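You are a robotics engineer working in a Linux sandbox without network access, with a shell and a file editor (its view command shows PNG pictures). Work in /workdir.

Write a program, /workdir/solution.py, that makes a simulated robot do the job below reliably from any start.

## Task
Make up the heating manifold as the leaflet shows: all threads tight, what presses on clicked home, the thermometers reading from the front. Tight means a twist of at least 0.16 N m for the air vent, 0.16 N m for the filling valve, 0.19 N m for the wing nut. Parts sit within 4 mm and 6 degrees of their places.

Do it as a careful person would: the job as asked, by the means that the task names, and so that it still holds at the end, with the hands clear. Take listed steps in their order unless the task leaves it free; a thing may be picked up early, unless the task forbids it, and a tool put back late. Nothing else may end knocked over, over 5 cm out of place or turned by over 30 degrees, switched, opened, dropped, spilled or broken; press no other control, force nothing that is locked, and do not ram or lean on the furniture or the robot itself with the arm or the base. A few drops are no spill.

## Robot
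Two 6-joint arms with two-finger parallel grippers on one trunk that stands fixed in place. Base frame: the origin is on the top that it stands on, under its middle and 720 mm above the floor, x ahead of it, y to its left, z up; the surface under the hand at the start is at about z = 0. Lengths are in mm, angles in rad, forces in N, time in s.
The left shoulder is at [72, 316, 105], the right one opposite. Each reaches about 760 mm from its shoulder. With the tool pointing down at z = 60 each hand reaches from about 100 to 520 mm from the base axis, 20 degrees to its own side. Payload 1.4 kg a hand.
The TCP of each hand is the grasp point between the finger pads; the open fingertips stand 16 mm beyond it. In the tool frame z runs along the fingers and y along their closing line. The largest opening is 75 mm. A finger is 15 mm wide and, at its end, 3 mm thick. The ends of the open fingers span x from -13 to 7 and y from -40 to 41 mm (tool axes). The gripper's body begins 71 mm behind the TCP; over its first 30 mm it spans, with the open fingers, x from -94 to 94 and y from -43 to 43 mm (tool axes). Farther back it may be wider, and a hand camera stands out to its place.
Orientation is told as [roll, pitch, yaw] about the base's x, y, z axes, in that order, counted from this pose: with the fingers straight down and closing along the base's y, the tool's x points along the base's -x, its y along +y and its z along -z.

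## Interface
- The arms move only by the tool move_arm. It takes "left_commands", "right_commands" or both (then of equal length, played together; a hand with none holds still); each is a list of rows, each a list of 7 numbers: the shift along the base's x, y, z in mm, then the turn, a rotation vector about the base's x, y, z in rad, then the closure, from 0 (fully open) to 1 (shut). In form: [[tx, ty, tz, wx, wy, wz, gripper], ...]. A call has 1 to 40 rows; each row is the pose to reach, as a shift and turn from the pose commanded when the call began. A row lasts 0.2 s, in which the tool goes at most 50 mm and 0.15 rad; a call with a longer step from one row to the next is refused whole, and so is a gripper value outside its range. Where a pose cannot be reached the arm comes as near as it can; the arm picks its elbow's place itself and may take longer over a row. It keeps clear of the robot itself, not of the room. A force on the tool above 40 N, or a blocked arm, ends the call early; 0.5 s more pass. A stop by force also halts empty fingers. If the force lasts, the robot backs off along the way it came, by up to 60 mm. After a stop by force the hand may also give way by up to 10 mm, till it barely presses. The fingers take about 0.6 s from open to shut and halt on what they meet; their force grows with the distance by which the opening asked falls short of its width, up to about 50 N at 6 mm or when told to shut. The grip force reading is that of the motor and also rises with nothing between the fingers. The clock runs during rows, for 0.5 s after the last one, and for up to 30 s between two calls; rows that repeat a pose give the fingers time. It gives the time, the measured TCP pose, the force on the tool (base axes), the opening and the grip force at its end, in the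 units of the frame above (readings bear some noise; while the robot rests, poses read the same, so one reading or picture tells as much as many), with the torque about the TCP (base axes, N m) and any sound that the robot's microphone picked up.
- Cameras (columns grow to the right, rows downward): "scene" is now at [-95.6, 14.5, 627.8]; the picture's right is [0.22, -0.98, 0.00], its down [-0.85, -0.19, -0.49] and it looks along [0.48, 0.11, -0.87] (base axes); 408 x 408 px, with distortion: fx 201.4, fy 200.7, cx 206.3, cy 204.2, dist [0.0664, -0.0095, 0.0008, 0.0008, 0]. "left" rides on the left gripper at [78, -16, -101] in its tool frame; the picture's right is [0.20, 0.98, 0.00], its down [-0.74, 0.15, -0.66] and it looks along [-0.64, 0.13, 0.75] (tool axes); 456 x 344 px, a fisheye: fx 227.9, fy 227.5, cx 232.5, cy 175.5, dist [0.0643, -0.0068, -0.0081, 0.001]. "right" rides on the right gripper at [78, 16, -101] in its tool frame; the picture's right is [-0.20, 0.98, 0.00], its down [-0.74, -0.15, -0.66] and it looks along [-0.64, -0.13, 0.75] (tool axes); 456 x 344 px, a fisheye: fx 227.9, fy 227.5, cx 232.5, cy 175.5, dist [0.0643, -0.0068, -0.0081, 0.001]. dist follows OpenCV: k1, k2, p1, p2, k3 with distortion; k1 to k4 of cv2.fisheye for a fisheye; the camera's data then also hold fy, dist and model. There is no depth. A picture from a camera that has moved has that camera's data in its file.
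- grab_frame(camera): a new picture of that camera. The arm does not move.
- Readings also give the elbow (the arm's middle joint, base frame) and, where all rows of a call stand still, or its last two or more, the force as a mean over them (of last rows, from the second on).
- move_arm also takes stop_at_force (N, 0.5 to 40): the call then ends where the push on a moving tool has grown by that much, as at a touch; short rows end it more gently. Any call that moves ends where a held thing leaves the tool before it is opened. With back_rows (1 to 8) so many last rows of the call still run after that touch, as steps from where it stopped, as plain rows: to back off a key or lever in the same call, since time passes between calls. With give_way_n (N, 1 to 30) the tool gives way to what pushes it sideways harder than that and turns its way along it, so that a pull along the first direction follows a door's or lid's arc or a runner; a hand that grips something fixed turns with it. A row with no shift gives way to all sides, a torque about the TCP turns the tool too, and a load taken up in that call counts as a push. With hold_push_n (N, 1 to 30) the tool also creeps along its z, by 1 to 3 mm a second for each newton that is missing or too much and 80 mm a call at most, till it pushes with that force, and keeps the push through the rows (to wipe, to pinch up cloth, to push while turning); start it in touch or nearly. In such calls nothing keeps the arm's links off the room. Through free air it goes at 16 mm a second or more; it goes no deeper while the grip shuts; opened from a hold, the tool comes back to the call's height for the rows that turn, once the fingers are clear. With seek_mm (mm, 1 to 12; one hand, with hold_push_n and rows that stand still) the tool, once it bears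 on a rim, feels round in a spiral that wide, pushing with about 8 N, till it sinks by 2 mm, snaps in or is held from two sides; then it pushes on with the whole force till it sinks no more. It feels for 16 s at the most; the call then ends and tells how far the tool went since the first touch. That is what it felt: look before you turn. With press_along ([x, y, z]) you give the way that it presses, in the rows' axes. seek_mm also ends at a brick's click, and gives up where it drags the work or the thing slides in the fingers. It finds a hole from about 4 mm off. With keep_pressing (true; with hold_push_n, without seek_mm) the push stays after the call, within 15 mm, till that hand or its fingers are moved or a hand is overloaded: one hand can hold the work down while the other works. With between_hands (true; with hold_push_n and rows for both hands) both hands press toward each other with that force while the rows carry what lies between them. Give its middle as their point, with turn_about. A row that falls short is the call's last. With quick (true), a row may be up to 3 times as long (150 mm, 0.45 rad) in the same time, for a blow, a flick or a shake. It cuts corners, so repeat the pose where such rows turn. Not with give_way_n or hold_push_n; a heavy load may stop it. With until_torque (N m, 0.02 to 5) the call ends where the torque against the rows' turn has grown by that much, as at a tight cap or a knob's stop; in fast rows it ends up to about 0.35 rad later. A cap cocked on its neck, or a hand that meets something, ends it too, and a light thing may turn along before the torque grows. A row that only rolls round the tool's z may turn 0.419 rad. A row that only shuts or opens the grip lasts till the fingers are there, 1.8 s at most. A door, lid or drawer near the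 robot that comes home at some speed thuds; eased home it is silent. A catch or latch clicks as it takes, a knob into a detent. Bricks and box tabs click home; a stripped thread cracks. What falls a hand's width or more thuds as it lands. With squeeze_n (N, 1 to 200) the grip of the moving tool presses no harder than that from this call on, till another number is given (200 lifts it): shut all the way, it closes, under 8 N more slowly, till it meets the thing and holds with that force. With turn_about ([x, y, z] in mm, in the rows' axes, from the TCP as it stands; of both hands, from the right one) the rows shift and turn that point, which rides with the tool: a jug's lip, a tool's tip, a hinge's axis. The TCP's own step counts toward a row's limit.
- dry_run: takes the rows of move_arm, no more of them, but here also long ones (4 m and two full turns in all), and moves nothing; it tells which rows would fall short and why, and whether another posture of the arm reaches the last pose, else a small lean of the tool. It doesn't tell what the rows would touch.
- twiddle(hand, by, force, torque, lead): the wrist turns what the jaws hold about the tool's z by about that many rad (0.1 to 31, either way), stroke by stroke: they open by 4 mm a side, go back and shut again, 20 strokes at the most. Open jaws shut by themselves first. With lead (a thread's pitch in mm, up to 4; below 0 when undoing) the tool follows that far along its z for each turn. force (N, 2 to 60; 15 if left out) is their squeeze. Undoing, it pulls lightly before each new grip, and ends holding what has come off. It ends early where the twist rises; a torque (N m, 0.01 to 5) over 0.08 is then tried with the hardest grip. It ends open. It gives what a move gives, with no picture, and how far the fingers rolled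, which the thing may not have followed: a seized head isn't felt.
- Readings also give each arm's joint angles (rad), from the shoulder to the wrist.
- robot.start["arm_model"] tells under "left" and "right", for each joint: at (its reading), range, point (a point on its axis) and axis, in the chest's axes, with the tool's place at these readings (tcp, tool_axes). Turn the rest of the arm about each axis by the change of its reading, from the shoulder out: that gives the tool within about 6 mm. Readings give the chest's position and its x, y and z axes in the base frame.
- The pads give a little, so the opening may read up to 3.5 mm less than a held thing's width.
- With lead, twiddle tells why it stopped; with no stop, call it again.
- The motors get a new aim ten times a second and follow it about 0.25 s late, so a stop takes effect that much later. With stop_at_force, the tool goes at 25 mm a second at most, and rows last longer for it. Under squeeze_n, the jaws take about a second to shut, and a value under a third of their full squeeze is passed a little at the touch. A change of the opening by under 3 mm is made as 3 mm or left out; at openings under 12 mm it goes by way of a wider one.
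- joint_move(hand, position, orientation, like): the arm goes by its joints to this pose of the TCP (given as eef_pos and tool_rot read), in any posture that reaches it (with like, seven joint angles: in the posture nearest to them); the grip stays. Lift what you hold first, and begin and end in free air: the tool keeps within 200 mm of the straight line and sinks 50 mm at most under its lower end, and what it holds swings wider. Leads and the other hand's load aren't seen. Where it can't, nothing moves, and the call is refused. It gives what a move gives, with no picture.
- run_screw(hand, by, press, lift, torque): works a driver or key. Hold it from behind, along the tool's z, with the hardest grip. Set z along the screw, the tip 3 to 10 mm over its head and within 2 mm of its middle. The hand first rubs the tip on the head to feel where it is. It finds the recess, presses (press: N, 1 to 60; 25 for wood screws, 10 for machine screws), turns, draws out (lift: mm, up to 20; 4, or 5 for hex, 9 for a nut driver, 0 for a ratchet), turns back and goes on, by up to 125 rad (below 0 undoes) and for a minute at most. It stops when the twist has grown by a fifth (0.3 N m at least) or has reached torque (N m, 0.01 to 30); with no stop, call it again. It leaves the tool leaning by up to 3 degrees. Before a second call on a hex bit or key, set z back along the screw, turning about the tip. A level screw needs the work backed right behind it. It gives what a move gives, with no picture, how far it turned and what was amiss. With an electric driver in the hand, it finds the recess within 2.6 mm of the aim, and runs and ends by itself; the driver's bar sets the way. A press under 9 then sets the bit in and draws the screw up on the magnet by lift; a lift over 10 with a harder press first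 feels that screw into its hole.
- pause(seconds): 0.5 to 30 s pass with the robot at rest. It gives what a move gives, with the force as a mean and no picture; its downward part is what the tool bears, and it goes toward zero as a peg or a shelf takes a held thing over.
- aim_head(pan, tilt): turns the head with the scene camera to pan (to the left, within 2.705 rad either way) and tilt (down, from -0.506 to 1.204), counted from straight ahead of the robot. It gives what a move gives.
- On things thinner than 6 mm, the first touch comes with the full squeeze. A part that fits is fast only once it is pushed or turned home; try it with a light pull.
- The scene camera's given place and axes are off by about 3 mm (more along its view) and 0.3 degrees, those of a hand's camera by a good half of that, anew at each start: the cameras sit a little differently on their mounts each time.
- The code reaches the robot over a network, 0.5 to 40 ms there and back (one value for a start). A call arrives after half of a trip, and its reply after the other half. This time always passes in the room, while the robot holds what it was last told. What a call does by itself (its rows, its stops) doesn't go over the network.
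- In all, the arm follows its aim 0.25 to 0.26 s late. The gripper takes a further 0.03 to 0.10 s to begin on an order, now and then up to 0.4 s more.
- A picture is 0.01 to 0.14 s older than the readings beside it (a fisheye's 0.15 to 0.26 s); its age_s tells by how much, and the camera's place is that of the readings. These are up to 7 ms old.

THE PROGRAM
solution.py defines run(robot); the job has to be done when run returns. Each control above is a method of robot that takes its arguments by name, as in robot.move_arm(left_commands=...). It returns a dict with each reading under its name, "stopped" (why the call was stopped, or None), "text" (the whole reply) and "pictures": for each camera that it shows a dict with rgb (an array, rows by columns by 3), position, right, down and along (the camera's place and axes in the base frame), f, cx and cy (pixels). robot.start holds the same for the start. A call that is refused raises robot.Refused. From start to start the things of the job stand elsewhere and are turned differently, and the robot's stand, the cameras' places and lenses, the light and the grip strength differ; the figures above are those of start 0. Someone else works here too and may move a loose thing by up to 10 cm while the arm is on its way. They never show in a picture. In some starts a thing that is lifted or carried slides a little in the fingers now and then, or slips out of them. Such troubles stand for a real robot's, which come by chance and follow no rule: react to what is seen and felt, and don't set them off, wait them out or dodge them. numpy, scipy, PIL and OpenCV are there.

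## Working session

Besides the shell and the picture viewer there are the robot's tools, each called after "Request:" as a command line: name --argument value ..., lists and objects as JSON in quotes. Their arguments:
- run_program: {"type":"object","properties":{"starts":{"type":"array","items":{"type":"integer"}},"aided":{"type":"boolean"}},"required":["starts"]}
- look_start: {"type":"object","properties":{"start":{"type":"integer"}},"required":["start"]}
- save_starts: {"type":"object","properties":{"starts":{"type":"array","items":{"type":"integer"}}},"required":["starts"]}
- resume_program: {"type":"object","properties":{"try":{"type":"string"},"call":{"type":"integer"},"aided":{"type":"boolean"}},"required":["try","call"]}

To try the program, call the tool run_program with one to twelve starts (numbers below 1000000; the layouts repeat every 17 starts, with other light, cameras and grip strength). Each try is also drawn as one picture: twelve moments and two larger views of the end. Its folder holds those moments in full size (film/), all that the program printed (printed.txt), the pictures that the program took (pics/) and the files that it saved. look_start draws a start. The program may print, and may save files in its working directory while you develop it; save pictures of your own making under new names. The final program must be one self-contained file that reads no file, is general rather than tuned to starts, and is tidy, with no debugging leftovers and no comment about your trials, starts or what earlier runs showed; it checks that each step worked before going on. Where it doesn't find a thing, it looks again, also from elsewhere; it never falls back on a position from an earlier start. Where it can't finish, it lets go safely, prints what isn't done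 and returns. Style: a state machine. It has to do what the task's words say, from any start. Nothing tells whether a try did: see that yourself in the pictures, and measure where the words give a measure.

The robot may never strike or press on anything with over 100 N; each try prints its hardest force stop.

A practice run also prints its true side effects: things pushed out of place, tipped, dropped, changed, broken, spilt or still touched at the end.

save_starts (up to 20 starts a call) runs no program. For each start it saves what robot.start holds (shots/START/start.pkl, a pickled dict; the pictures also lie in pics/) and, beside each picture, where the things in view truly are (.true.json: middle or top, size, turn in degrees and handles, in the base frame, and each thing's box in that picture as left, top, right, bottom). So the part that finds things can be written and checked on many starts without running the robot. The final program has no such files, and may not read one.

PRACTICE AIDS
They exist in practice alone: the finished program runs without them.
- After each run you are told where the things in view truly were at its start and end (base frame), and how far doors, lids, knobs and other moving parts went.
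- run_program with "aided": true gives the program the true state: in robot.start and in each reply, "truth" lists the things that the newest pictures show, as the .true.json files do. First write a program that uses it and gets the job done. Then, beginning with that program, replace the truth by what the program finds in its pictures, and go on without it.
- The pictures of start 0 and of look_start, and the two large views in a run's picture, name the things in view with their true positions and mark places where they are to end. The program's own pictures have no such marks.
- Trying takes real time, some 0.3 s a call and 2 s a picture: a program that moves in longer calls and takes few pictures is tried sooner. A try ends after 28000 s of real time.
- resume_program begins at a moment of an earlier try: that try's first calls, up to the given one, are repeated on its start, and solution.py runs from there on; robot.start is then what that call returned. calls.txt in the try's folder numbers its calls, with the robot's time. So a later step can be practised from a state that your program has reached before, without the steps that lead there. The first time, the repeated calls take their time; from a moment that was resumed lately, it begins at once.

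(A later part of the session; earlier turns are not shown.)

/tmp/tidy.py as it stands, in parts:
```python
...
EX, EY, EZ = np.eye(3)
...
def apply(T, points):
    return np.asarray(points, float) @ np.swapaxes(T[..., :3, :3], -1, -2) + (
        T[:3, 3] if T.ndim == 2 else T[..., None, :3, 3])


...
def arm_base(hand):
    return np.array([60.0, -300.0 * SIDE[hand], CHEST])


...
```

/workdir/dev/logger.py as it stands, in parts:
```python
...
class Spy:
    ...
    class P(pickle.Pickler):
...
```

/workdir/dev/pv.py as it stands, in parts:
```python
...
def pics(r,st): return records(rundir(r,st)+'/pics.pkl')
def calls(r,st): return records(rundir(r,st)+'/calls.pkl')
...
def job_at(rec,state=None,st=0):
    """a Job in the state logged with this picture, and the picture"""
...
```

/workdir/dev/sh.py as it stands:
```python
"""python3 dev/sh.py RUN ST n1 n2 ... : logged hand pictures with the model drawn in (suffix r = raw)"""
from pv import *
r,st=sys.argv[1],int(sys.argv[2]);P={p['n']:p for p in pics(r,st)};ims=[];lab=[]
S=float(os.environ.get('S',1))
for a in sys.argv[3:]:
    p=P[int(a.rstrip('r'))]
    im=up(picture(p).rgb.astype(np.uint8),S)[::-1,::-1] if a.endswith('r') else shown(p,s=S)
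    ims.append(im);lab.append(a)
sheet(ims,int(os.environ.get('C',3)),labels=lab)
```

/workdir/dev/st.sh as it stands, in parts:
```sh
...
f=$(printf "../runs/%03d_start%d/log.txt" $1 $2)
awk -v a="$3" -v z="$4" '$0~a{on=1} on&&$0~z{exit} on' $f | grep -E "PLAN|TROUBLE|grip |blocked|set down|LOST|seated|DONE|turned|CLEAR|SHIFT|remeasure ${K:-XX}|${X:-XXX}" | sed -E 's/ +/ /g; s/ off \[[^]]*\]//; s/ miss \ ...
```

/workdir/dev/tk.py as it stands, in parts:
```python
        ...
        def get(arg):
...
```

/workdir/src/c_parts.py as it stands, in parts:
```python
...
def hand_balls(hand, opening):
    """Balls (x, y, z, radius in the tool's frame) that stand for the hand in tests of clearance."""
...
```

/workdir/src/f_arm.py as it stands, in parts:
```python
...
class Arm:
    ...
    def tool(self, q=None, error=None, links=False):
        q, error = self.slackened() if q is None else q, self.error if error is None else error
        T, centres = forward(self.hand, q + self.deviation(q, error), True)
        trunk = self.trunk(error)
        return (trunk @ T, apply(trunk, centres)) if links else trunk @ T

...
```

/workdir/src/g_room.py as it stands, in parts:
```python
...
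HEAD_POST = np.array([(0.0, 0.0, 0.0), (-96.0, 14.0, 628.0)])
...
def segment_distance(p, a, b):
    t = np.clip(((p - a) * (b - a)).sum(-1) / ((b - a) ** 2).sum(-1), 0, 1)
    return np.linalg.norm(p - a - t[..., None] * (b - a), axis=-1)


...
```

```bash
cd /workdir/dev && cat > t120.py <<'E'
from pv import *
C={c[0]:c for c in calls(21,53)};P={p['n']:p for p in pics(21,53)}
b,arm,pic=job_at(P[833],st=53)
for n in (832,834,957,959,993,995,997,999):
    if n not in C: continue
    o=C[n][3]
    if 'left_joint angles' not in o: continue
    q=np.delete(o['left_joint angles'],2)
    T,cen=arm.tool(q[None],links=True);balls=hand_balls('left',62);pts=apply(T,balls[:,:3])[0];cen=cen[0]
    print(n,C[n][1],q,'tcp',T[0,:3,3],'z',T[0,:3,2],'F',o['left_force'],o.get('stopped'))
    for nm,a,bb in (('post',*HEAD_POST),('upper',cen[0],cen[1]),('sh',cen[0],cen[0]+EZ),('base',arm_base('left')*(1,1,0),arm_base('left')*(1,1,.75))):
        d=segment_distance(pts,a,bb)-balls[:,3];k=d.argmin();print('   ',nm,round(d[k]),balls[k],pts[k])
    print('    links',cen.round(), segment_distance(cen,*HEAD_POST))
E
python3 t120.py; S=1 python3 sh.py 21 53 833 868 923 958 994 1107
```

```text
832 joint_move [ 2.056 -0.586  2.674  0.763  2.204 -1.669] tcp [123.255 100.562  75.979] z [ 0.46  -0.426 -0.779] F [-3.4, 6.7, 21.9] None
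    post 107 [-53.333  53.933 -68.      0.   ] [ 25.713 101.072 105.347]
    upper 91 [-91. -26. -81.  18.] [ 32.962 186.304  79.653]
    sh 91 [-91. -26. -81.  18.] [ 32.962 186.304  79.653]
    base 99 [-91. -26. -81.  18.] [ 32.962 186.304  79.653]
    links [[ 69. 286. 103.]
 [133. 412. 326.]
 [ 21. 199. 251.]
 [ 15. 186. 179.]] [296.314 444.111 202.329 186.357]
834 move_arm [ 2.059 -0.363  2.583  0.829  2.196 -1.702] tcp [118.464  94.425  65.345] z [ 0.527 -0.287 -0.8  ] F [-3.7, 1.2, 9.7] stopped in row 10 (left hand): the force on the tool passed its limit at 44 N (the readings are from after the stop) (hand on the robot's body); the commanded pose is now the measured one
    post 92 [-21.667  55.467 -68.      0.   ] [ 38.531  77.2   103.869]
    upper 96 [-85.  -52.4 -68.    0. ] [ 54.88  196.954  71.648]
    sh 96 [-85.  -52.4 -68.    0. ] [ 54.88  196.954  71.648]
    base 103 [-85.  -52.4 -68.    0. ] [ 54.88  196.954  71.648]
    links [[ 69. 286. 103.]
 [109. 366. 352.]
 [  2. 163. 246.]
 [  2. 162. 172.]] [296.326 392.495 162.311 160.946]
957 joint_move [ 2.094 -0.564  2.658  0.791  2.203 -1.609] tcp [117.499 102.542  75.758] z [ 0.456 -0.42  -0.784] F [-4.4, 5.2, 19.1] None
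    post 106 [-44.167  51.38  -56.1     0.   ] [ 33.715  96.364 101.833]
    upper 92 [-91. -26. -81.  18.] [ 26.482 187.456  80.597]
    sh 92 [-91. -26. -81.  18.] [ 26.482 187.456  80.597]
    base 98 [-85.  -52.4 -68.    0. ] [ 50.013 202.556  69.632]
    links [[ 68. 287. 103.]
 [135. 406. 329.]
 [ 15. 197. 253.]
 [  9. 186. 180.]] [296.481 438.944 198.998 185.904]
959 move_arm [ 2.054 -0.354  2.573  0.841  2.149 -1.679] tcp [115.317  97.595  60.166] z [ 0.499 -0.259 -0.827] F [-1.5, -0.6, 10.2] stopped in row 10 (left hand): the force on the tool passed its limit at 46 N (the readings are from after the stop) (hand on the robot's body); the commanded pose is now the measured one
    post 92 [-21.667  55.467 -68.      0.   ] [ 37.534  77.703 101.688]
    upper 95 [-85.  -52.4 -68.    0. ] [ 49.688 198.416  71.24 ]
    sh 95 [-85.  -52.4 -68.    0. ] [ 49.688 198.416  71.24 ]
    base 102 [-85.  -52.4 -68.    0. ] [ 49.688 198.416  71.24 ]
    links [[ 69. 286. 103.]
 [107. 364. 352.]
 [  1. 161. 247.]
 [  2. 161. 173.]] [296.306 390.315 159.854 159.239]
993 joint_move [ 2.059 -0.574  2.662  0.764  2.18  -1.682] tcp [118.584  98.382  74.541] z [ 0.441 -0.42  -0.793] F [-10.1, 7.5, 22.1] None
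    post 105 [-44.167  51.38  -56.1     0.   ] [ 34.784  94.087 100.941]
    upper 92 [-91. -26. -81.  18.] [ 29.927 185.646  81.082]
    sh 92 [-91. -26. -81.  18.] [ 29.927 185.646  81.082]
    base 100 [-85.  -52.4 -68.    0. ] [ 53.808 200.265  70.222]
    links [[ 69. 286. 103.]
 [132. 410. 327.]
 [ 20. 197. 253.]
 [ 13. 183. 180.]] [296.326 441.478 199.804 183.964]
995 move_arm [ 2.035 -0.272  2.646  0.644  2.178 -1.662] tcp [118.425  88.936  36.462] z [ 0.51  -0.291 -0.81 ] F [0.5, 0.0, 0.7] None
    post 86 [-21.667  55.467 -68.      0.   ] [41.216 68.98  79.012]
    upper 116 [-91. -26. -81.  18.] [ 25.643 171.173  48.567]
    sh 116 [-91. -26. -81.  18.] [ 25.643 171.173  48.567]
    base 112 [-85.  -52.4 -68.    0. ] [ 49.477 188.011  41.466]
    links [[ 69. 286. 103.]
 [ 97. 346. 359.]
 [  3. 157. 219.]
 [  3. 155. 145.]] [296.235 369.959 156.955 153.477]
997 move_arm [ 2.035 -0.272  2.646  0.642  2.178 -1.637] tcp [118.792  89.575  36.467] z [ 0.509 -0.292 -0.81 ] F [0.5, 0.4, -0.2] None
    post 86 [-53.333  53.933 -68.      0.   ] [20.309 81.853 61.338]
    upper 118 [-53.333 -53.933 -68.      0.   ] [ 71.382 176.837  59.157]
    sh 118 [-53.333 -53.933 -68.      0.   ] [ 71.382 176.837  59.157]
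    base 113 [-85.  -52.4 -68.    0. ] [ 47.89  187.301  40.616]
    links [[ 69. 286. 103.]
 [ 97. 346. 359.]
 [  3. 157. 219.]
 [  3. 155. 145.]] [296.235 369.959 156.956 153.338]
999 move_arm [ 2.042 -0.271  2.646  0.642  2.178 -1.639] tcp [117.276  89.281  36.296] z [ 0.507 -0.295 -0.81 ] F [0.7, -0.5, 0.7] None
    post 85 [-21.667  55.467 -68.      0.   ] [40.611 68.968 79.653]
    upper 118 [-53.333 -53.933 -68.      0.   ] [ 70.596 176.903  59.113]
    sh 118 [-53.333 -53.933 -68.      0.   ] [ 70.596 176.903  59.113]
    base 113 [-85.  -52.4 -68.    0. ] [ 47.214 187.606  40.569]
    links [[ 69. 286. 103.]
 [ 97. 345. 359.]
 [  2. 158. 219.]
 [  2. 155. 145.]] [296.26  369.688 157.11  153.653]
```

View /workdir/v/a.png

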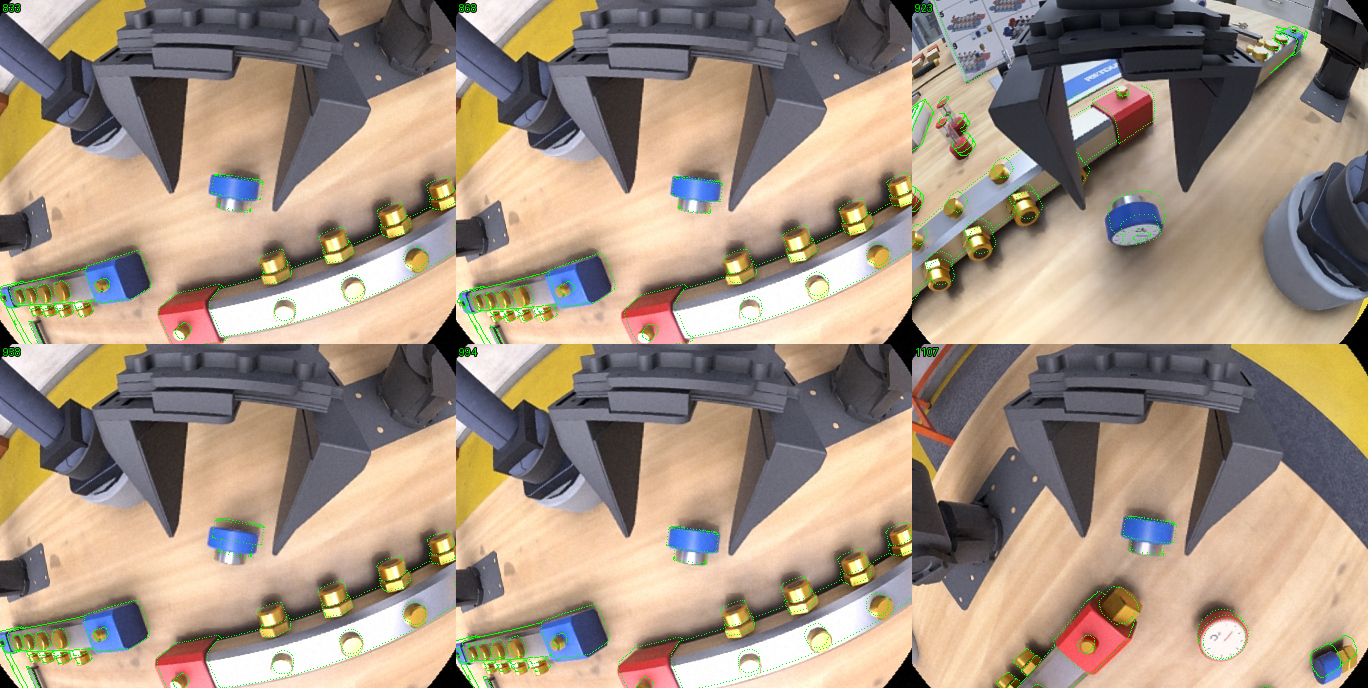

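```bash
cd /workdir && grep -H "! move_arm stopped\|! joint_move stopped" runs/01[5-9]_*/log.txt runs/02*/log.txt | grep -v "left the tool" | sed 's/runs.//; s/.log.txt//; s/; the commanded.*//; s/(the readings are from after the stop)//' | cut -c1-200
```

```text
020_start56:1200 762     ! move_arm stopped in row 3 (left hand): the force on the tool passed its limit at 40 N 
021_start53: 970 834     ! move_arm stopped in row 10 (left hand): the force on the tool passed its limit at 44 N  (hand on the robot's body)
021_start53:1016 959     ! move_arm stopped in row 10 (left hand): the force on the tool passed its limit at 46 N  (hand on the robot's body)
```

```bash
cd /workdir && cat src/d_vision.py src/b_shape.py
```

```text
# --------------------------------------------------------------------------------------------- vision

GRAIN_FLOOR = 12.0


class Picture:
    """One camera picture with its lens model and, per pixel, how well it suits each colour."""

    def __init__(self, data):
        self.rgb = np.ascontiguousarray(data['rgb'])
        self.fisheye = data.get('model') == 'fisheye'
        self.focal = np.array([data['f'], data.get('fy', data['f'])])
        self.middle = np.array([data['cx'], data['cy']])
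        self.dist = np.r_[np.asarray(data.get('dist', []), float), np.zeros(5)]
        u, _, vt = np.linalg.svd(np.array([data['right'], data['down'], data['along']], float).T)
        self.pose = pose(data['position'], u @ vt)
        self.size = np.array(self.rgb.shape[1::-1])
        self.hand, self.arm, self.q, self.opening = [], None, None, None

    def update(self):
        """For a hand's camera: takes its true pose, and that of the hand before it, from what is known of the arm."""
        self.pose = self.arm.tool(self.q) @ self.arm.mount
        self.hand = [(hand_shape(round(self.opening)), inverse(self.arm.mount))]

    @functools.lru_cache(2)
    def layers(self):
        """The picture in floats, its grain and its colours. These are bulky, so only the latest ones are kept."""
        rgb = self.rgb.astype(np.float32)
        grain = self._grain(rgb)
        return rgb, grain, self._colours(rgb, grain)

    @staticmethod
    def _grain(rgb):
        """Per pixel, the sharpness of an edge there (0 to 1) and twice the angle of its normal, as a complex number."""
        light = np.sqrt(rgb + 8)
        slope = cv2.Sobel(light, -1, 1, 0) + 1j * cv2.Sobel(light, -1, 0, 1)
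        square = (slope ** 2).sum(2)
        real, imaginary, size = (cv2.GaussianBlur(v, (0, 0), 0.7) for v in (square.real, square.imag, (abs(slope) ** 2).sum(2)))
        return (real + 1j * imaginary) / (size + GRAIN_FLOOR)

    @staticmethod
    def _colours(rgb, grain):
        r, g, b = np.log(cv2.GaussianBlur(rgb, (0, 0), 0.6) + 8).transpose(2, 0, 1)
        u, v, light = r - g, b - g, (r + g + b) / 3
        wood = (u > 0.07) & (u < 0.32) & (v < -0.06) & (v > -0.36) & (light > 4.4) & (r < 5.55)
        usual = np.median(np.c_[u[wood], v[wood], light[wood]], 0) if wood.sum() > 1500 else (0.17, -0.17, 5.0)
        clipped, yellow = ramp(r, 5.53, 5.56), ramp(v / usual[1], 0.2, 0.5)
        u, v, level = u - usual[0] + 0.17, v - usual[1] - 0.17, usual[2]
        red = ramp(u + 0.35 * np.minimum(v, 0), 0.25, 0.45)
        blue = ramp(v - u, 0.35, 0.6)
        brass = ramp(-v, 0.33, 0.52) * (1 - red)
        plain = np.clip(1 - red - blue - brass, 0, 1)
        warm, dim = np.maximum(ramp(u - v, 0.14, 0.27), clipped * yellow), ramp(level - light, 0.35, 0.7)
        neutral = plain * (1 - warm)
        busy = ramp(cv2.GaussianBlur(abs(grain), (0, 0), 1.5), 0.25, 0.55)
        brass = np.maximum(brass, 0.6 * clipped * plain * cv2.dilate(np.float32(brass), np.ones((9, 9))))
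        suits = np.zeros(rgb.shape[:2] + (ANY + 1,), np.float32)
        for colour, value in ((WOOD, plain * warm), (RED, red), (BLUE, blue), (BRASS, brass), (STEEL, neutral),
                              (GREY, neutral), (WHITE, neutral * (1 - 0.6 * dim)), (HAND, plain * dim), (HOLE, 0.7),
                              (DARK, neutral * ramp(level - light, 0.1, 0.45)), (CHROME, np.maximum(neutral, 0.55 * plain * busy))):
            suits[..., colour] = value
        return suits

    def pixels(self, p):
        """Pixels of points given in the camera's axes."""
        d, x, y, z = self.dist, p[..., 0], p[..., 1], p[..., 2]
        if self.fisheye:
            r = np.hypot(x, y) + 1e-9
            a = np.minimum(np.arctan2(r, z), 1.5)
            s = a * a
            k = a * (1 + s * (d[0] + s * (d[1] + s * (d[2] + s * d[3])))) / r
            x, y = x * k, y * k
        else:
            z = np.maximum(z, 0.45 * np.hypot(x, y))
            x, y = x / z, y / z
            s = x * x + y * y
            k = 1 + s * (d[0] + s * (d[1] + s * d[4]))
            x, y = (x * k + 2 * d[2] * x * y + d[3] * (s + 2 * x * x), y * k + d[2] * (s + 2 * y * y) + 2 * d[3] * x * y)
        return np.stack([x, y], -1) * self.focal + self.middle

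    def rays(self, uv):
        """Unit rays, in the camera's axes, through the given pixels."""
        goal = (np.asarray(uv, float) - self.middle) / self.focal
        guess = goal.copy()
        for _ in range(6):
            if self.fisheye:
                a = np.linalg.norm(guess, axis=-1, keepdims=True) + 1e-9
                ray = np.concatenate([guess * np.sin(a) / a, np.cos(a)], -1)
            else:
                ray = unit(np.concatenate([guess, np.ones_like(guess[..., :1])], -1))
            guess += 0.87 * (goal - (self.pixels(ray) - self.middle) / self.focal)
        return ray

    def inside(self, uv, rim=3):
        ok = np.all((uv > rim) & (uv < self.size - 1 - rim), -1)
        return ok & (np.linalg.norm(uv - self.size / 2, axis=-1) < 246 - rim) if self.fisheye else ok

    def suit(self, uv, colour):
        x, y = (np.clip(np.rint(uv[..., k]).astype(int), 0, self.size[k] - 1) for k in (0, 1))
        return self.layers()[2][y, x, colour]

    def edge_at(self, uv, normal):
        """How well an edge with this normal shows at each place (-1 to 1)."""
        x, y = (np.clip(np.rint(uv[..., k]).astype(int), 0, self.size[k] - 1) for k in (0, 1))
        return (self.layers()[1][y, x] * (normal[..., 0] - 1j * normal[..., 1]) ** 2).real

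    def colour_at(self, uv):
        grid = np.ascontiguousarray(uv, np.float32)
        return cv2.remap(self.layers()[0], grid[..., 0], grid[..., 1], cv2.INTER_LINEAR, borderMode=cv2.BORDER_REPLICATE)


def first_hit(bodies, rays):
    """Depth and colour of what each ray from the camera meets first; bodies are (shape, pose in the camera)."""
    depth, colour = np.full(len(rays), np.inf), np.full(len(rays), -1)
    for shape, T in bodies:
        d, solid = shape.cast(inverse(T)[:3, 3], rays @ T[:3, :3])
        nearer = d < depth
        depth[nearer], colour[nearer] = d[nearer], shape.colour[solid[nearer]]
    return depth, colour


def outline(picture, shape, T, others, ground):
    """The edge points of a shape at T (camera axes) that should show, with the colours inside and outside.

    Chrome takes on any colour, but its creases show as well as its outline.
    """
    point, along, face_a, face_b, solid = shape.edges()
    sight = point - inverse(T)[:3, 3]
    a, b = (face_a * sight).sum(1), (face_b * sight).sum(1)
    crease = (shape.colour[solid] == CHROME) & (a < 0) & ((face_a * face_b).sum(1) < 0.6)
    index = np.nonzero((a * b < 0) | crease)[0]
    p = apply(T, point[index])
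    uv = picture.pixels(p)
    tangent = picture.pixels(p + 0.2 * along[index] @ T[:3, :3].T) - uv
    normal = unit(tangent[:, ::-1] * (1, -1))
    outward = unit(np.cross(p, along[index] @ T[:3, :3].T))
    outward *= np.sign((outward * ((face_a + face_b)[index] @ T[:3, :3].T)).sum(1))[:, None]
    normal *= np.sign((normal * (picture.pixels(p + 0.2 * outward) - uv)).sum(1))[:, None]
    reach = np.linalg.norm(p, axis=1)
    density = np.linalg.norm(tangent, axis=1) / 0.2 * shape.spacing
    keep = picture.inside(uv) & (density > 0.25)
    index, p, normal, outward, reach, density = (v[keep] for v in (index, p, normal, outward, reach, density))
    bodies, step = [(shape, T)] + others, outward * (reach / picture.focal[0])[:, None]
    depth, colour = first_hit(bodies, unit(np.concatenate([p - 0.3 * step, p + 0.6 * step, p - 2.2 * step, p + 2.2 * step])))
    depth, colour = depth.reshape(4, -1), colour.reshape(4, -1)
    own = shape.colour[solid[index]]
    colour[colour < 0] = ground
    keep = ((colour[0] == own) & (depth[0] > reach - 6) & (depth[1] > reach - 4) & (colour[1] != own)
            & (colour[2] == own) & (colour[3] == colour[1]) & (colour[1] != HAND))
    keep = np.where(own == CHROME, (depth[:2].max(0) > reach - 1) & (colour[2:] != HAND).all(0), keep)
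    return index[keep], normal[keep], own[keep], colour[1][keep], np.minimum(density[keep] / 3, 1)


def find_edges(picture, uv, normal, inner, outer, span):
    """Along each normal, the offset (pixels) and quality of the colour step that suits the two colours best."""
    offsets = np.arange(-span - 2, span + 2.1, 0.5)
    line = uv[:, None] + offsets[None, :, None] * normal[:, None]
    side = (normal[:, ::-1] * (1, -1))[:, None]
    rgb = (picture.colour_at(line - side) + picture.colour_at(line) + picture.colour_at(line + side)) / 3
    slope = np.linalg.norm(rgb[:, 4:] - rgb[:, :-4], axis=2) + np.linalg.norm(rgb[:, 3:-1] - rgb[:, 1:-3], axis=2)
    left, mid, right = slope[:, 1:-3], slope[:, 2:-2], slope[:, 3:-1]
    a, b = picture.suit(line, inner[:, None]), picture.suit(line, outer[:, None])
    evidence = np.clip(np.maximum(a[:, :-8] - a[:, 8:], b[:, 8:] - b[:, :-8]), 0, 1)
    evidence = np.where(inner[:, None] == CHROME, 0.5 * picture.edge_at(line[:, 4:-4], normal[:, None]) + 0.1,
                        (0.15 + evidence) * (0.3 + 0.7 * a[:, :-8]) / 1.15)
    quality = (mid >= left) * (mid > right) * evidence * mid / (mid + 40)
    centres = offsets[4:-4]
    best = np.argmax(quality * np.exp(-0.5 * (centres / (0.7 * span)) ** 2), 1)
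    rows = np.arange(len(uv))
    left, mid, right = left[rows, best], mid[rows, best], right[rows, best]
    fine = 0.25 * (right - left) / np.maximum(2 * mid - left - right, 1e-6)
    return centres[best] + np.clip(fine, -0.25, 0.25) + 0.15, quality[rows, best]


def find_pattern(picture, uv, normal, weight, span):
    """Where edge points show best if they are shifted and turned as a whole, whatever the colours."""
    reach, centre = np.arange(-round(1.5 * span), round(1.5 * span) + 1), uv.mean(0)
    steps = np.stack(np.meshgrid(reach, reach), -1).reshape(-1, 1, 2)
    turns = [rotation(angle * EZ)[:2, :2] for angle in np.linspace(-0.07, 0.07, 7) * math.sqrt(span)]
    scores = np.array([picture.edge_at(centre + (uv - centre) @ R + steps, normal @ R) @ weight for R in turns])
    turn, step = np.unravel_index(np.argmax(scores), scores.shape)
    return centre + (uv - centre) @ turns[turn] + steps[step]


class Fit:
    """A fitted pose and its covariance; support and count tell how many of the model's edges were found on it.

    bare is the share of its outline beside which the bench shows where it should.
    """

    def __init__(self, T, cov, support=0.0, count=0.0, bare=0.0):
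        self.pose, self.cov, self.support, self.count, self.bare = T, cov, support, count, bare


def fit_edges(picture, shape, T, prior, others=(), ground=WOOD, spans=(10, 6, 4, 2.5, 2), anchor=None):
    """Fits the pose T (camera axes) of a shape to the picture's edges.

    prior is the information matrix of the step from anchor to the result. others only hide edges or lie behind them.
    """
    anchor = T if anchor is None else anchor
    fit = Fit(T, np.linalg.inv(prior))
    for span in spans:
        index, normal, inner, outer, density = outline(picture, shape, T, list(others), ground)
        if len(index) < 6:
            return Fit(T, fit.cov)
        point = shape.edges()[0][index]
        uv = picture.pixels(apply(T, point))
        if span > 3 and (inner == CHROME).all():
            found, quality = find_pattern(picture, uv, normal, density, span), 0.4
        else:
            offset, quality = find_edges(picture, uv, normal, inner, outer, span)
            found = uv + normal * offset[:, None]
        for scale in (0.6 * span, 0.4 * span, 0.25 * span, 0.25 * span):
            p = apply(T, point)
            uv = picture.pixels(p)
            miss = ((found - uv) * normal).sum(1)
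            rate = np.stack([((picture.pixels(p + 0.1 * e) - uv) * normal).sum(1) / 0.1 for e in np.eye(3)], 1)
            J = np.c_[rate, np.cross(p - T[:3, 3], rate)]
            weight = density * quality / (1 + (miss / scale) ** 2) ** 2 / max(0.5, 0.3 * span) ** 2
            cov = np.linalg.inv(J.T @ (J * weight[:, None]) + prior)
            T = nudged(T, cov @ (J.T @ (weight * miss) - prior @ difference(T, anchor)))
        good = np.where(inner == CHROME, picture.edge_at(uv, normal) / 0.6, (np.abs(miss) < 1.0) & (quality > 0.08))
        count = float(np.clip(density @ good, 0, density.sum()))
        bare = picture.suit(uv + 3 * normal, WOOD) @ (outer == WOOD) / max(1, (outer == WOOD).sum())
        fit = Fit(T, cov, count / density.sum(), count, bare)
    return fit


def fit_widely(picture, shape, starts, prior, others, spans, anchor=None, enough=0.85, favour=1.15):
    """The best of the fits from several poses; an earlier one is kept unless a later one is favour times as good."""
    best = None
    for T in starts:
        fit = fit_edges(picture, shape, T, prior, others, spans=spans, anchor=anchor)
        if best is None or fit.support * fit.count > favour * best.support * best.count:
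            best = fit
        if best.support > enough and best.count > 30:
            break
    return best


def information(spread, R=np.eye(3), lever=(0, 0, 0)):
    """Information matrix of a pose whose six spreads are given in the axes R, for the point lever from its origin."""
    B = np.kron(np.eye(2), R.T)
    B[:3, 3:] = R.T @ np.cross(lever, np.eye(3))
    return B.T @ np.diag(1 / np.asarray(spread, float) ** 2) @ B
# --------------------------------------------------------------------------------------- solid models

WOOD, RED, BLUE, BRASS, WHITE, DARK, STEEL, GREY, CHROME, HAND, HOLE, ANY = range(12)
SIDES = 24


class Solid:
    """A convex piece of one colour, spanned by two rings of corners."""

    def __init__(self, low, high, colour, edges=True):
        self.low, self.high = np.array(low, float), np.array(high, float)
        self.colour, self.edges = colour, edges and colour != ANY

    def moved(self, T):
        return Solid(apply(T, self.low), apply(T, self.high), self.colour, self.edges)

    def planes(self):
        low, high = self.low, self.high
        low2, high2 = np.roll(low, -1, 0), np.roll(high, -1, 0)
        normal = unit(np.vstack([np.cross(high2 - low, high - low2),
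                                 np.cross(low, low2).sum(0), np.cross(high, high2).sum(0)]))
        on = np.vstack([(low + low2 + high + high2) / 4, low.mean(0), high.mean(0)])
        normal *= np.sign((normal * (on - on.mean(0))).sum(1))[:, None]
        return normal, (normal * on).sum(1)


def box(x0, x1, y0, y1, z0, z1, colour, edges=True):
    ring = [(x0, y0), (x1, y0), (x1, y1), (x0, y1)]
    return Solid([(x, y, z0) for x, y in ring], [(x, y, z1) for x, y in ring], colour, edges=edges)


def barrel(r, z0, z1, colour, top=None, x=0.0, y=0.0, sides=SIDES, edges=True):
    a = 2 * pi * np.arange(sides) / sides
    grow = 1.005 if sides > 8 else 1.0
    rings = [np.c_[x + k * grow * np.cos(a), y + k * grow * np.sin(a), np.full(sides, z)]
             for k, z in ((r, z0), (r if top is None else top, z1))]
    return Solid(*rings, colour, edges)


def prism(corners, axis, start, end, colour):
    """The polygon with these corners, drawn out along one of the three axes."""
    return Solid(*[np.insert(np.array(corners, float), axis, at, 1) for at in (start, end)], colour)


def chamfered(a, b, c):
    return np.array([(a, b - c), (a - c, b), (c - a, b), (-a, b - c), (-a, c - b), (c - a, -b), (a - c, -b), (a, c - b)])


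def moved(solids, T):
    return [s.moved(T) for s in solids]


class Shape:
    """A set of solids, prepared for ray casting, distance queries and edge fitting."""

    def __init__(self, solids, spacing=2.0):
        self.solids, self.spacing = solids, spacing
        self.colour = np.array([s.colour for s in solids], int)
        self.normal = np.zeros((len(solids), SIDES + 2, 3))
        self.offset = np.full((len(solids), SIDES + 2), 1e6)
        self.centre, self.radius = np.zeros((len(solids), 3)), np.zeros(len(solids))
        for i, s in enumerate(solids):
            normal, offset = s.planes()
            self.normal[i, :len(normal)], self.offset[i, :len(normal)] = normal, offset
            corners = np.vstack([s.low, s.high])
            self.centre[i] = corners.mean(0)
            self.radius[i] = np.linalg.norm(corners - self.centre[i], axis=1).max()
        self.corners = np.vstack([np.vstack([s.low, s.high]) for s in solids])
        self.low, self.high = self.corners.min(0), self.corners.max(0)
        self._edges = None

    def edges(self):
        """Points along all edges: place, direction, the two faces' normals and the solid's number."""
        if self._edges is None:
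            out = []
            for i, s in enumerate(self.solids):
                if not s.edges:
                    continue
                n, face = len(s.low), self.normal[i]
                k = np.arange(n)
                a = np.vstack([s.low, s.high, s.low])
                b = np.vstack([np.roll(s.low, -1, 0), np.roll(s.high, -1, 0), s.high])
                second = np.r_[np.full(n, n), np.full(n, n + 1), (k - 1) % n]
                count = np.maximum(1, np.round(np.linalg.norm(b - a, axis=1) / self.spacing)).astype(int)
                e = np.repeat(np.arange(3 * n), count)
                t = (np.arange(len(e)) - np.repeat(np.cumsum(count) - count, count) + 0.5) / count[e]
                out.append((a[e] + t[:, None] * (b - a)[e], unit(b - a)[e], face[e % n], face[second[e]],
                            np.full(len(e), i)))
            self._edges = [np.concatenate(column) for column in zip(*out)]
        return self._edges

    def skin(self, count, numbers=None):
        """Points spread evenly over the surface (of these solids), with their normals, colours and the area of each."""
        faces = []
        for number in range(len(self.solids)) if numbers is None else numbers:
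            s, normal = self.solids[number], self.normal[number]
            k, low, high = np.arange(len(s.low)), s.low, s.high
            low2, high2 = np.roll(low, -1, 0), np.roll(high, -1, 0)
            triangles = ((low, low2, high), (high, high2, low2),
                         (low, low2, 0 * low + low.mean(0)), (high, high2, 0 * high + high.mean(0)))
            faces.append((np.concatenate([np.stack(t, 1) for t in triangles]),
                          normal[np.r_[k, k, 0 * k + len(k), 0 * k + len(k) + 1]], np.full(4 * len(k), s.colour)))
        corner, normal, colour = (np.concatenate(column) for column in zip(*faces))
        area = np.linalg.norm(np.cross(corner[:, 1] - corner[:, 0], corner[:, 2] - corner[:, 0]), axis=1) / 2
        face = np.searchsorted(np.cumsum(area), (np.arange(count) + 0.5) / count * area.sum())
        point = np.einsum('nk,nkj->nj', np.random.default_rng(0).dirichlet(np.ones(3), count), corner[face])
        outer = self.distance(point + 0.03 * normal[face]) > 0.015
        return point[outer], normal[face[outer]], colour[face[outer]], area.sum() / count

    def cast(self, origin, rays):
        """Distance to, and number of, the first solid that each unit ray meets (inf and -1 for none)."""
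        to = self.centre - origin
        ray, solid = np.nonzero((to * to).sum(1) - np.maximum(rays @ to.T, 0) ** 2 < self.radius ** 2)
        depth, hit = np.full(len(rays), np.inf), np.full(len(rays), -1)
        if len(ray):
            rate = np.einsum('pfk,pk->pf', self.normal[solid], rays[ray]) + 1e-12
            t = (self.offset - self.normal @ origin)[solid] / rate
            enter, leave = np.where(rate < 0, t, -np.inf).max(1), np.where(rate > 0, t, np.inf).min(1)
            order = np.nonzero((enter < leave) & (enter > 0))[0]
            order = order[np.argsort(-enter[order])]
            depth[ray[order]], hit[ray[order]] = enter[order], solid[order]
        return depth, hit

    def distance(self, points, reach=30.0):
        """Signed distance of each point from the shape, near enough, and at most reach."""
        out = np.full(len(points), reach)
        near = np.nonzero(np.all((points > self.low - reach) & (points < self.high + reach), 1))[0]
        if len(near):
            p = points[near]
            square = (p * p).sum(1)[:, None] - 2 * p @ self.centre.T + (self.centre ** 2).sum(1)
            point, solid = np.nonzero(square < (self.radius + reach) ** 2)
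            d = (np.einsum('pfk,pk->pf', self.normal[solid], p[point]) - self.offset[solid]).max(1)
            np.minimum.at(out, near[point], d)
        return out
```

```bash
cd /workdir && grep -H "TROUBLE.*was stopped" runs/01[8-9]_*/log.txt runs/02*/log.txt | grep -v "left the tool" | sed 's/runs.//; s/.log.txt//; s/; the commanded.*//; s/(the readings are from after the stop)//' | cut -c1-200; awk '$1>=1026 && $1<=1082' runs/021_start57/log.txt | sed 's/np.float64//g; s/array//g; s/thermometer/th/g' | cut -c1-260; awk '$1>=1185 && $1<=1215' runs/020_start56/log.txt | cut -c1-200
```

```text
018_start28:2995 1634 TROUBLE the left arm was stopped (it fell short)
019_start37:2281 1451 TROUBLE the left arm was stopped (stopped in row 3 (left hand): the force on the tool passed its limit at 40 N 
020_start56:1200 762 TROUBLE the left arm was stopped (stopped in row 3 (left hand): the force on the tool passed its limit at 40 N 
020_start56:3596 2013 TROUBLE the right arm was stopped (it fell short)
020_start60:1780 1202 TROUBLE the right arm was stopped (it fell short)
020_start60:3557 2366 TROUBLE the left arm was stopped (it fell short)
020_start60:3602 2395 TROUBLE the left arm was stopped (it fell short)
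020_start60:3649 2426 TROUBLE the left arm was stopped (it fell short)
020_start60:3695 2455 TROUBLE the left arm was stopped (it fell short)
020_start60:3743 2484 TROUBLE the left arm was stopped (it fell short)
020_start60:3792 2514 TROUBLE the left arm was stopped (it fell short)
020_start60:3837 2543 TROUBLE the left arm was stopped (it fell short)
020_start60:3883 2573 TROUBLE the left arm was stopped (it fell short)
020_start60:3932 2602 TROUBLE the left arm was stopped (it fell short)
020_start60:3976 2631 TROUBLE the left arm was stopped (it fell short)
020_start60:4020 2659 TROUBLE the left arm was stopped (it fell short)
020_start60:4067 2688 TROUBLE the left arm was stopped (it fell short)
020_start60:4113 2721 TROUBLE the left arm was stopped (it fell short)
020_start60:4159 2749 TROUBLE the left arm was stopped (it fell short)
020_start60:4203 2778 TROUBLE the left arm was stopped (it fell short)
020_start60:4246 2806 TROUBLE the left arm was stopped (it fell short)
020_start60:4292 2834 TROUBLE the left arm was stopped (it fell short)
020_start60:4336 2862 TROUBLE the left arm was stopped (it fell short)
020_start60:4382 2891 TROUBLE the left arm was stopped (it fell short)
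020_start60:4429 2920 TROUBLE the left arm was stopped (it fell short)
020_start62:2580 1670 TROUBLE the left arm was stopped (it fell short)
020_start64: 332 161 TROUBLE the right arm was stopped (it fell short)
021_start53: 970 834 TROUBLE the left arm was stopped (stopped in row 10 (left hand): the force on the tool passed its limit at 44 N  (hand on the robot's body)
021_start53:1016 959 TROUBLE the left arm was stopped (stopped in row 10 (left hand): the force on the tool passed its limit at 46 N  (hand on the robot's body)
021_start57: 749 654 TROUBLE the left arm was stopped (it fell short)
021_start57:1055 1033 TROUBLE the right arm was stopped (stopped in row 10 (right hand): the arm was blocked (forearm on something outside)
1026 1015    forms [('clamp', (0.53), (0.7)), ('clamp on its back', (0.77), (3.0))]
1026 1015    remeasure clamp q 0.768 first 0.527 hidden False n 104 moved [4.8 -0.1 3.0|-0.000 0.002 0.005]
1026 1015 TROUBLE what was taken for the clamp is the clamp on its back
1026 1015 STATE recover
1026 1015 STATE clear
1026 1015 STATE choose
1026 1015 PLAN left clamp [154 -524 11.5] merit 0.768 right cost 5.2173924 final False tilt 0.783
1026 1015 STATE pick2
1030 1019    forms [('clamp', (0.52), (3.9)), ('clamp on its back', (0.56), (2.1))]
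1030 1019    remeasure clamp on its back q 0.556 first 0.556 hidden False n 39.1 moved [2.5 0.8 -0.9|-0.000 0.002 -0.003]
1033 1021    remeasure clamp on its back q 0.631 first 0.631 hidden False n 23.6 moved [-0.1 -0.3 -0.3|-0.001 -0.001 0.006]
1040 1025   grip clamp on its back above 4.01 off [1.9 2.1 3.8|-0.007 -0.002 0.012] width 18.7 of 20 loose False F 0.97
1042 1027    hold clamp on its back sup 0.854 first 0.854 n 22.6 moved [0.3 -0.4 -0.7|0.002 0.002 -0.003] w 18.7
1042 1027 STATE set_down
1053 1032    hold clamp on its back sup 0.92 first 0.92 n 24.2 moved [0.5 -0.0 -0.6|0.000 0.002 0.000] w 18.7
1055 1033     ! move_arm the right forearm leant on something, up to 13 N / stopped in row 10 (right hand): the arm was blocked (forearm on something outside); the commanded pose is now the measured one
1055 1033 TROUBLE the right arm was stopped (stopped in row 10 (right hand): the arm was blocked (forearm on something outside); the commanded pose is now the measured one)
1055 1033 STATE recover
1056 1034     ! joint_move the right forearm leant on something, up to 5 N
1061 1036 STATE set_down
1071 1040    hold clamp on its back sup 0.885 first 0.885 n 23.5 moved [0.2 0.0 -0.4|-0.001 -0.002 -0.000] w 18.7
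1079 1044   set down clamp on its back miss [2.2 1.0 -0.0|0.014 0.001 -0.006] above 3.94 F 8.08 lean 0
1082 1047    LOST clamp on its back [280 -425 0] [('clamp', ([ 392., -466.,    9.]), 0.15), ('clamp on its back', ([ 278., -429.,    9.]), (0.63))]
1082 1047 STATE clear
1082 1047 STATE choose
1082 1065 PLAN left clamp [278 -429 8.53] merit 0.627 right cost 3.447259 final False tilt 0.524
1082 1065 STATE pick2
1186 754    stroke 2 of 2 lag/M 17/10 17/6 10/5 14/4 16/2 20/8 21/5 15/2 15/4 12/3 3/6 w 17.5 
1187 756    hold wing nut sup 0.762 first 0.762 n 70.3 moved [1.7 -0.0 0.6|0.008 0.026 0.052] w 17.5
1187 756    manifold sup 0.665 n 355 off [0.8 -2.8 -1.6|-0.000 0.002 0.008]
1187 756    SEEN [-0.9 0.7 1.4|0.017 -0.022 0.754] h 1.59 view -2.42
1187 756    turned 24.6 above 1.59 tight False
1200 762     ! move_arm stopped in row 3 (left hand): the force on the tool passed its limit at 40 N (the readings are from after the stop); the commanded pose is now the measured one
1200 762 TROUBLE the left arm was stopped (stopped in row 3 (left hand): the force on the tool passed its limit at 40 N (the readings are from after the stop); the commanded pose is now the measured o
1200 762 STATE recover
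1204 765 STATE check
1204 766    manifold sup 0.665 n 660 off [0.1 -3.3 -0.3|0.002 -0.004 0.004]
1204 766    seated wing nut sup 0.618 n 60.4 off [-0.4 2.6 2.7|-0.023 -0.039 1.216]
1204 766 STATE choose
1204 766 PLAN right wing nut [395 35 77.9] merit 0.999 left cost -4.61 final True tilt 0.162
1204 766 STATE pick
1210 770    remeasure wing nut q 0.631 first 0.631 hidden False n 63.3 moved [1.5 -3.6 -0.1|0.001 0.007 -0.069]
1214 772    remeasure wing nut q 0.411 first 0.411 hidden False n 56.3 moved [-0.5 0.4 0.2|-0.001 -0.000 -0.011]
```

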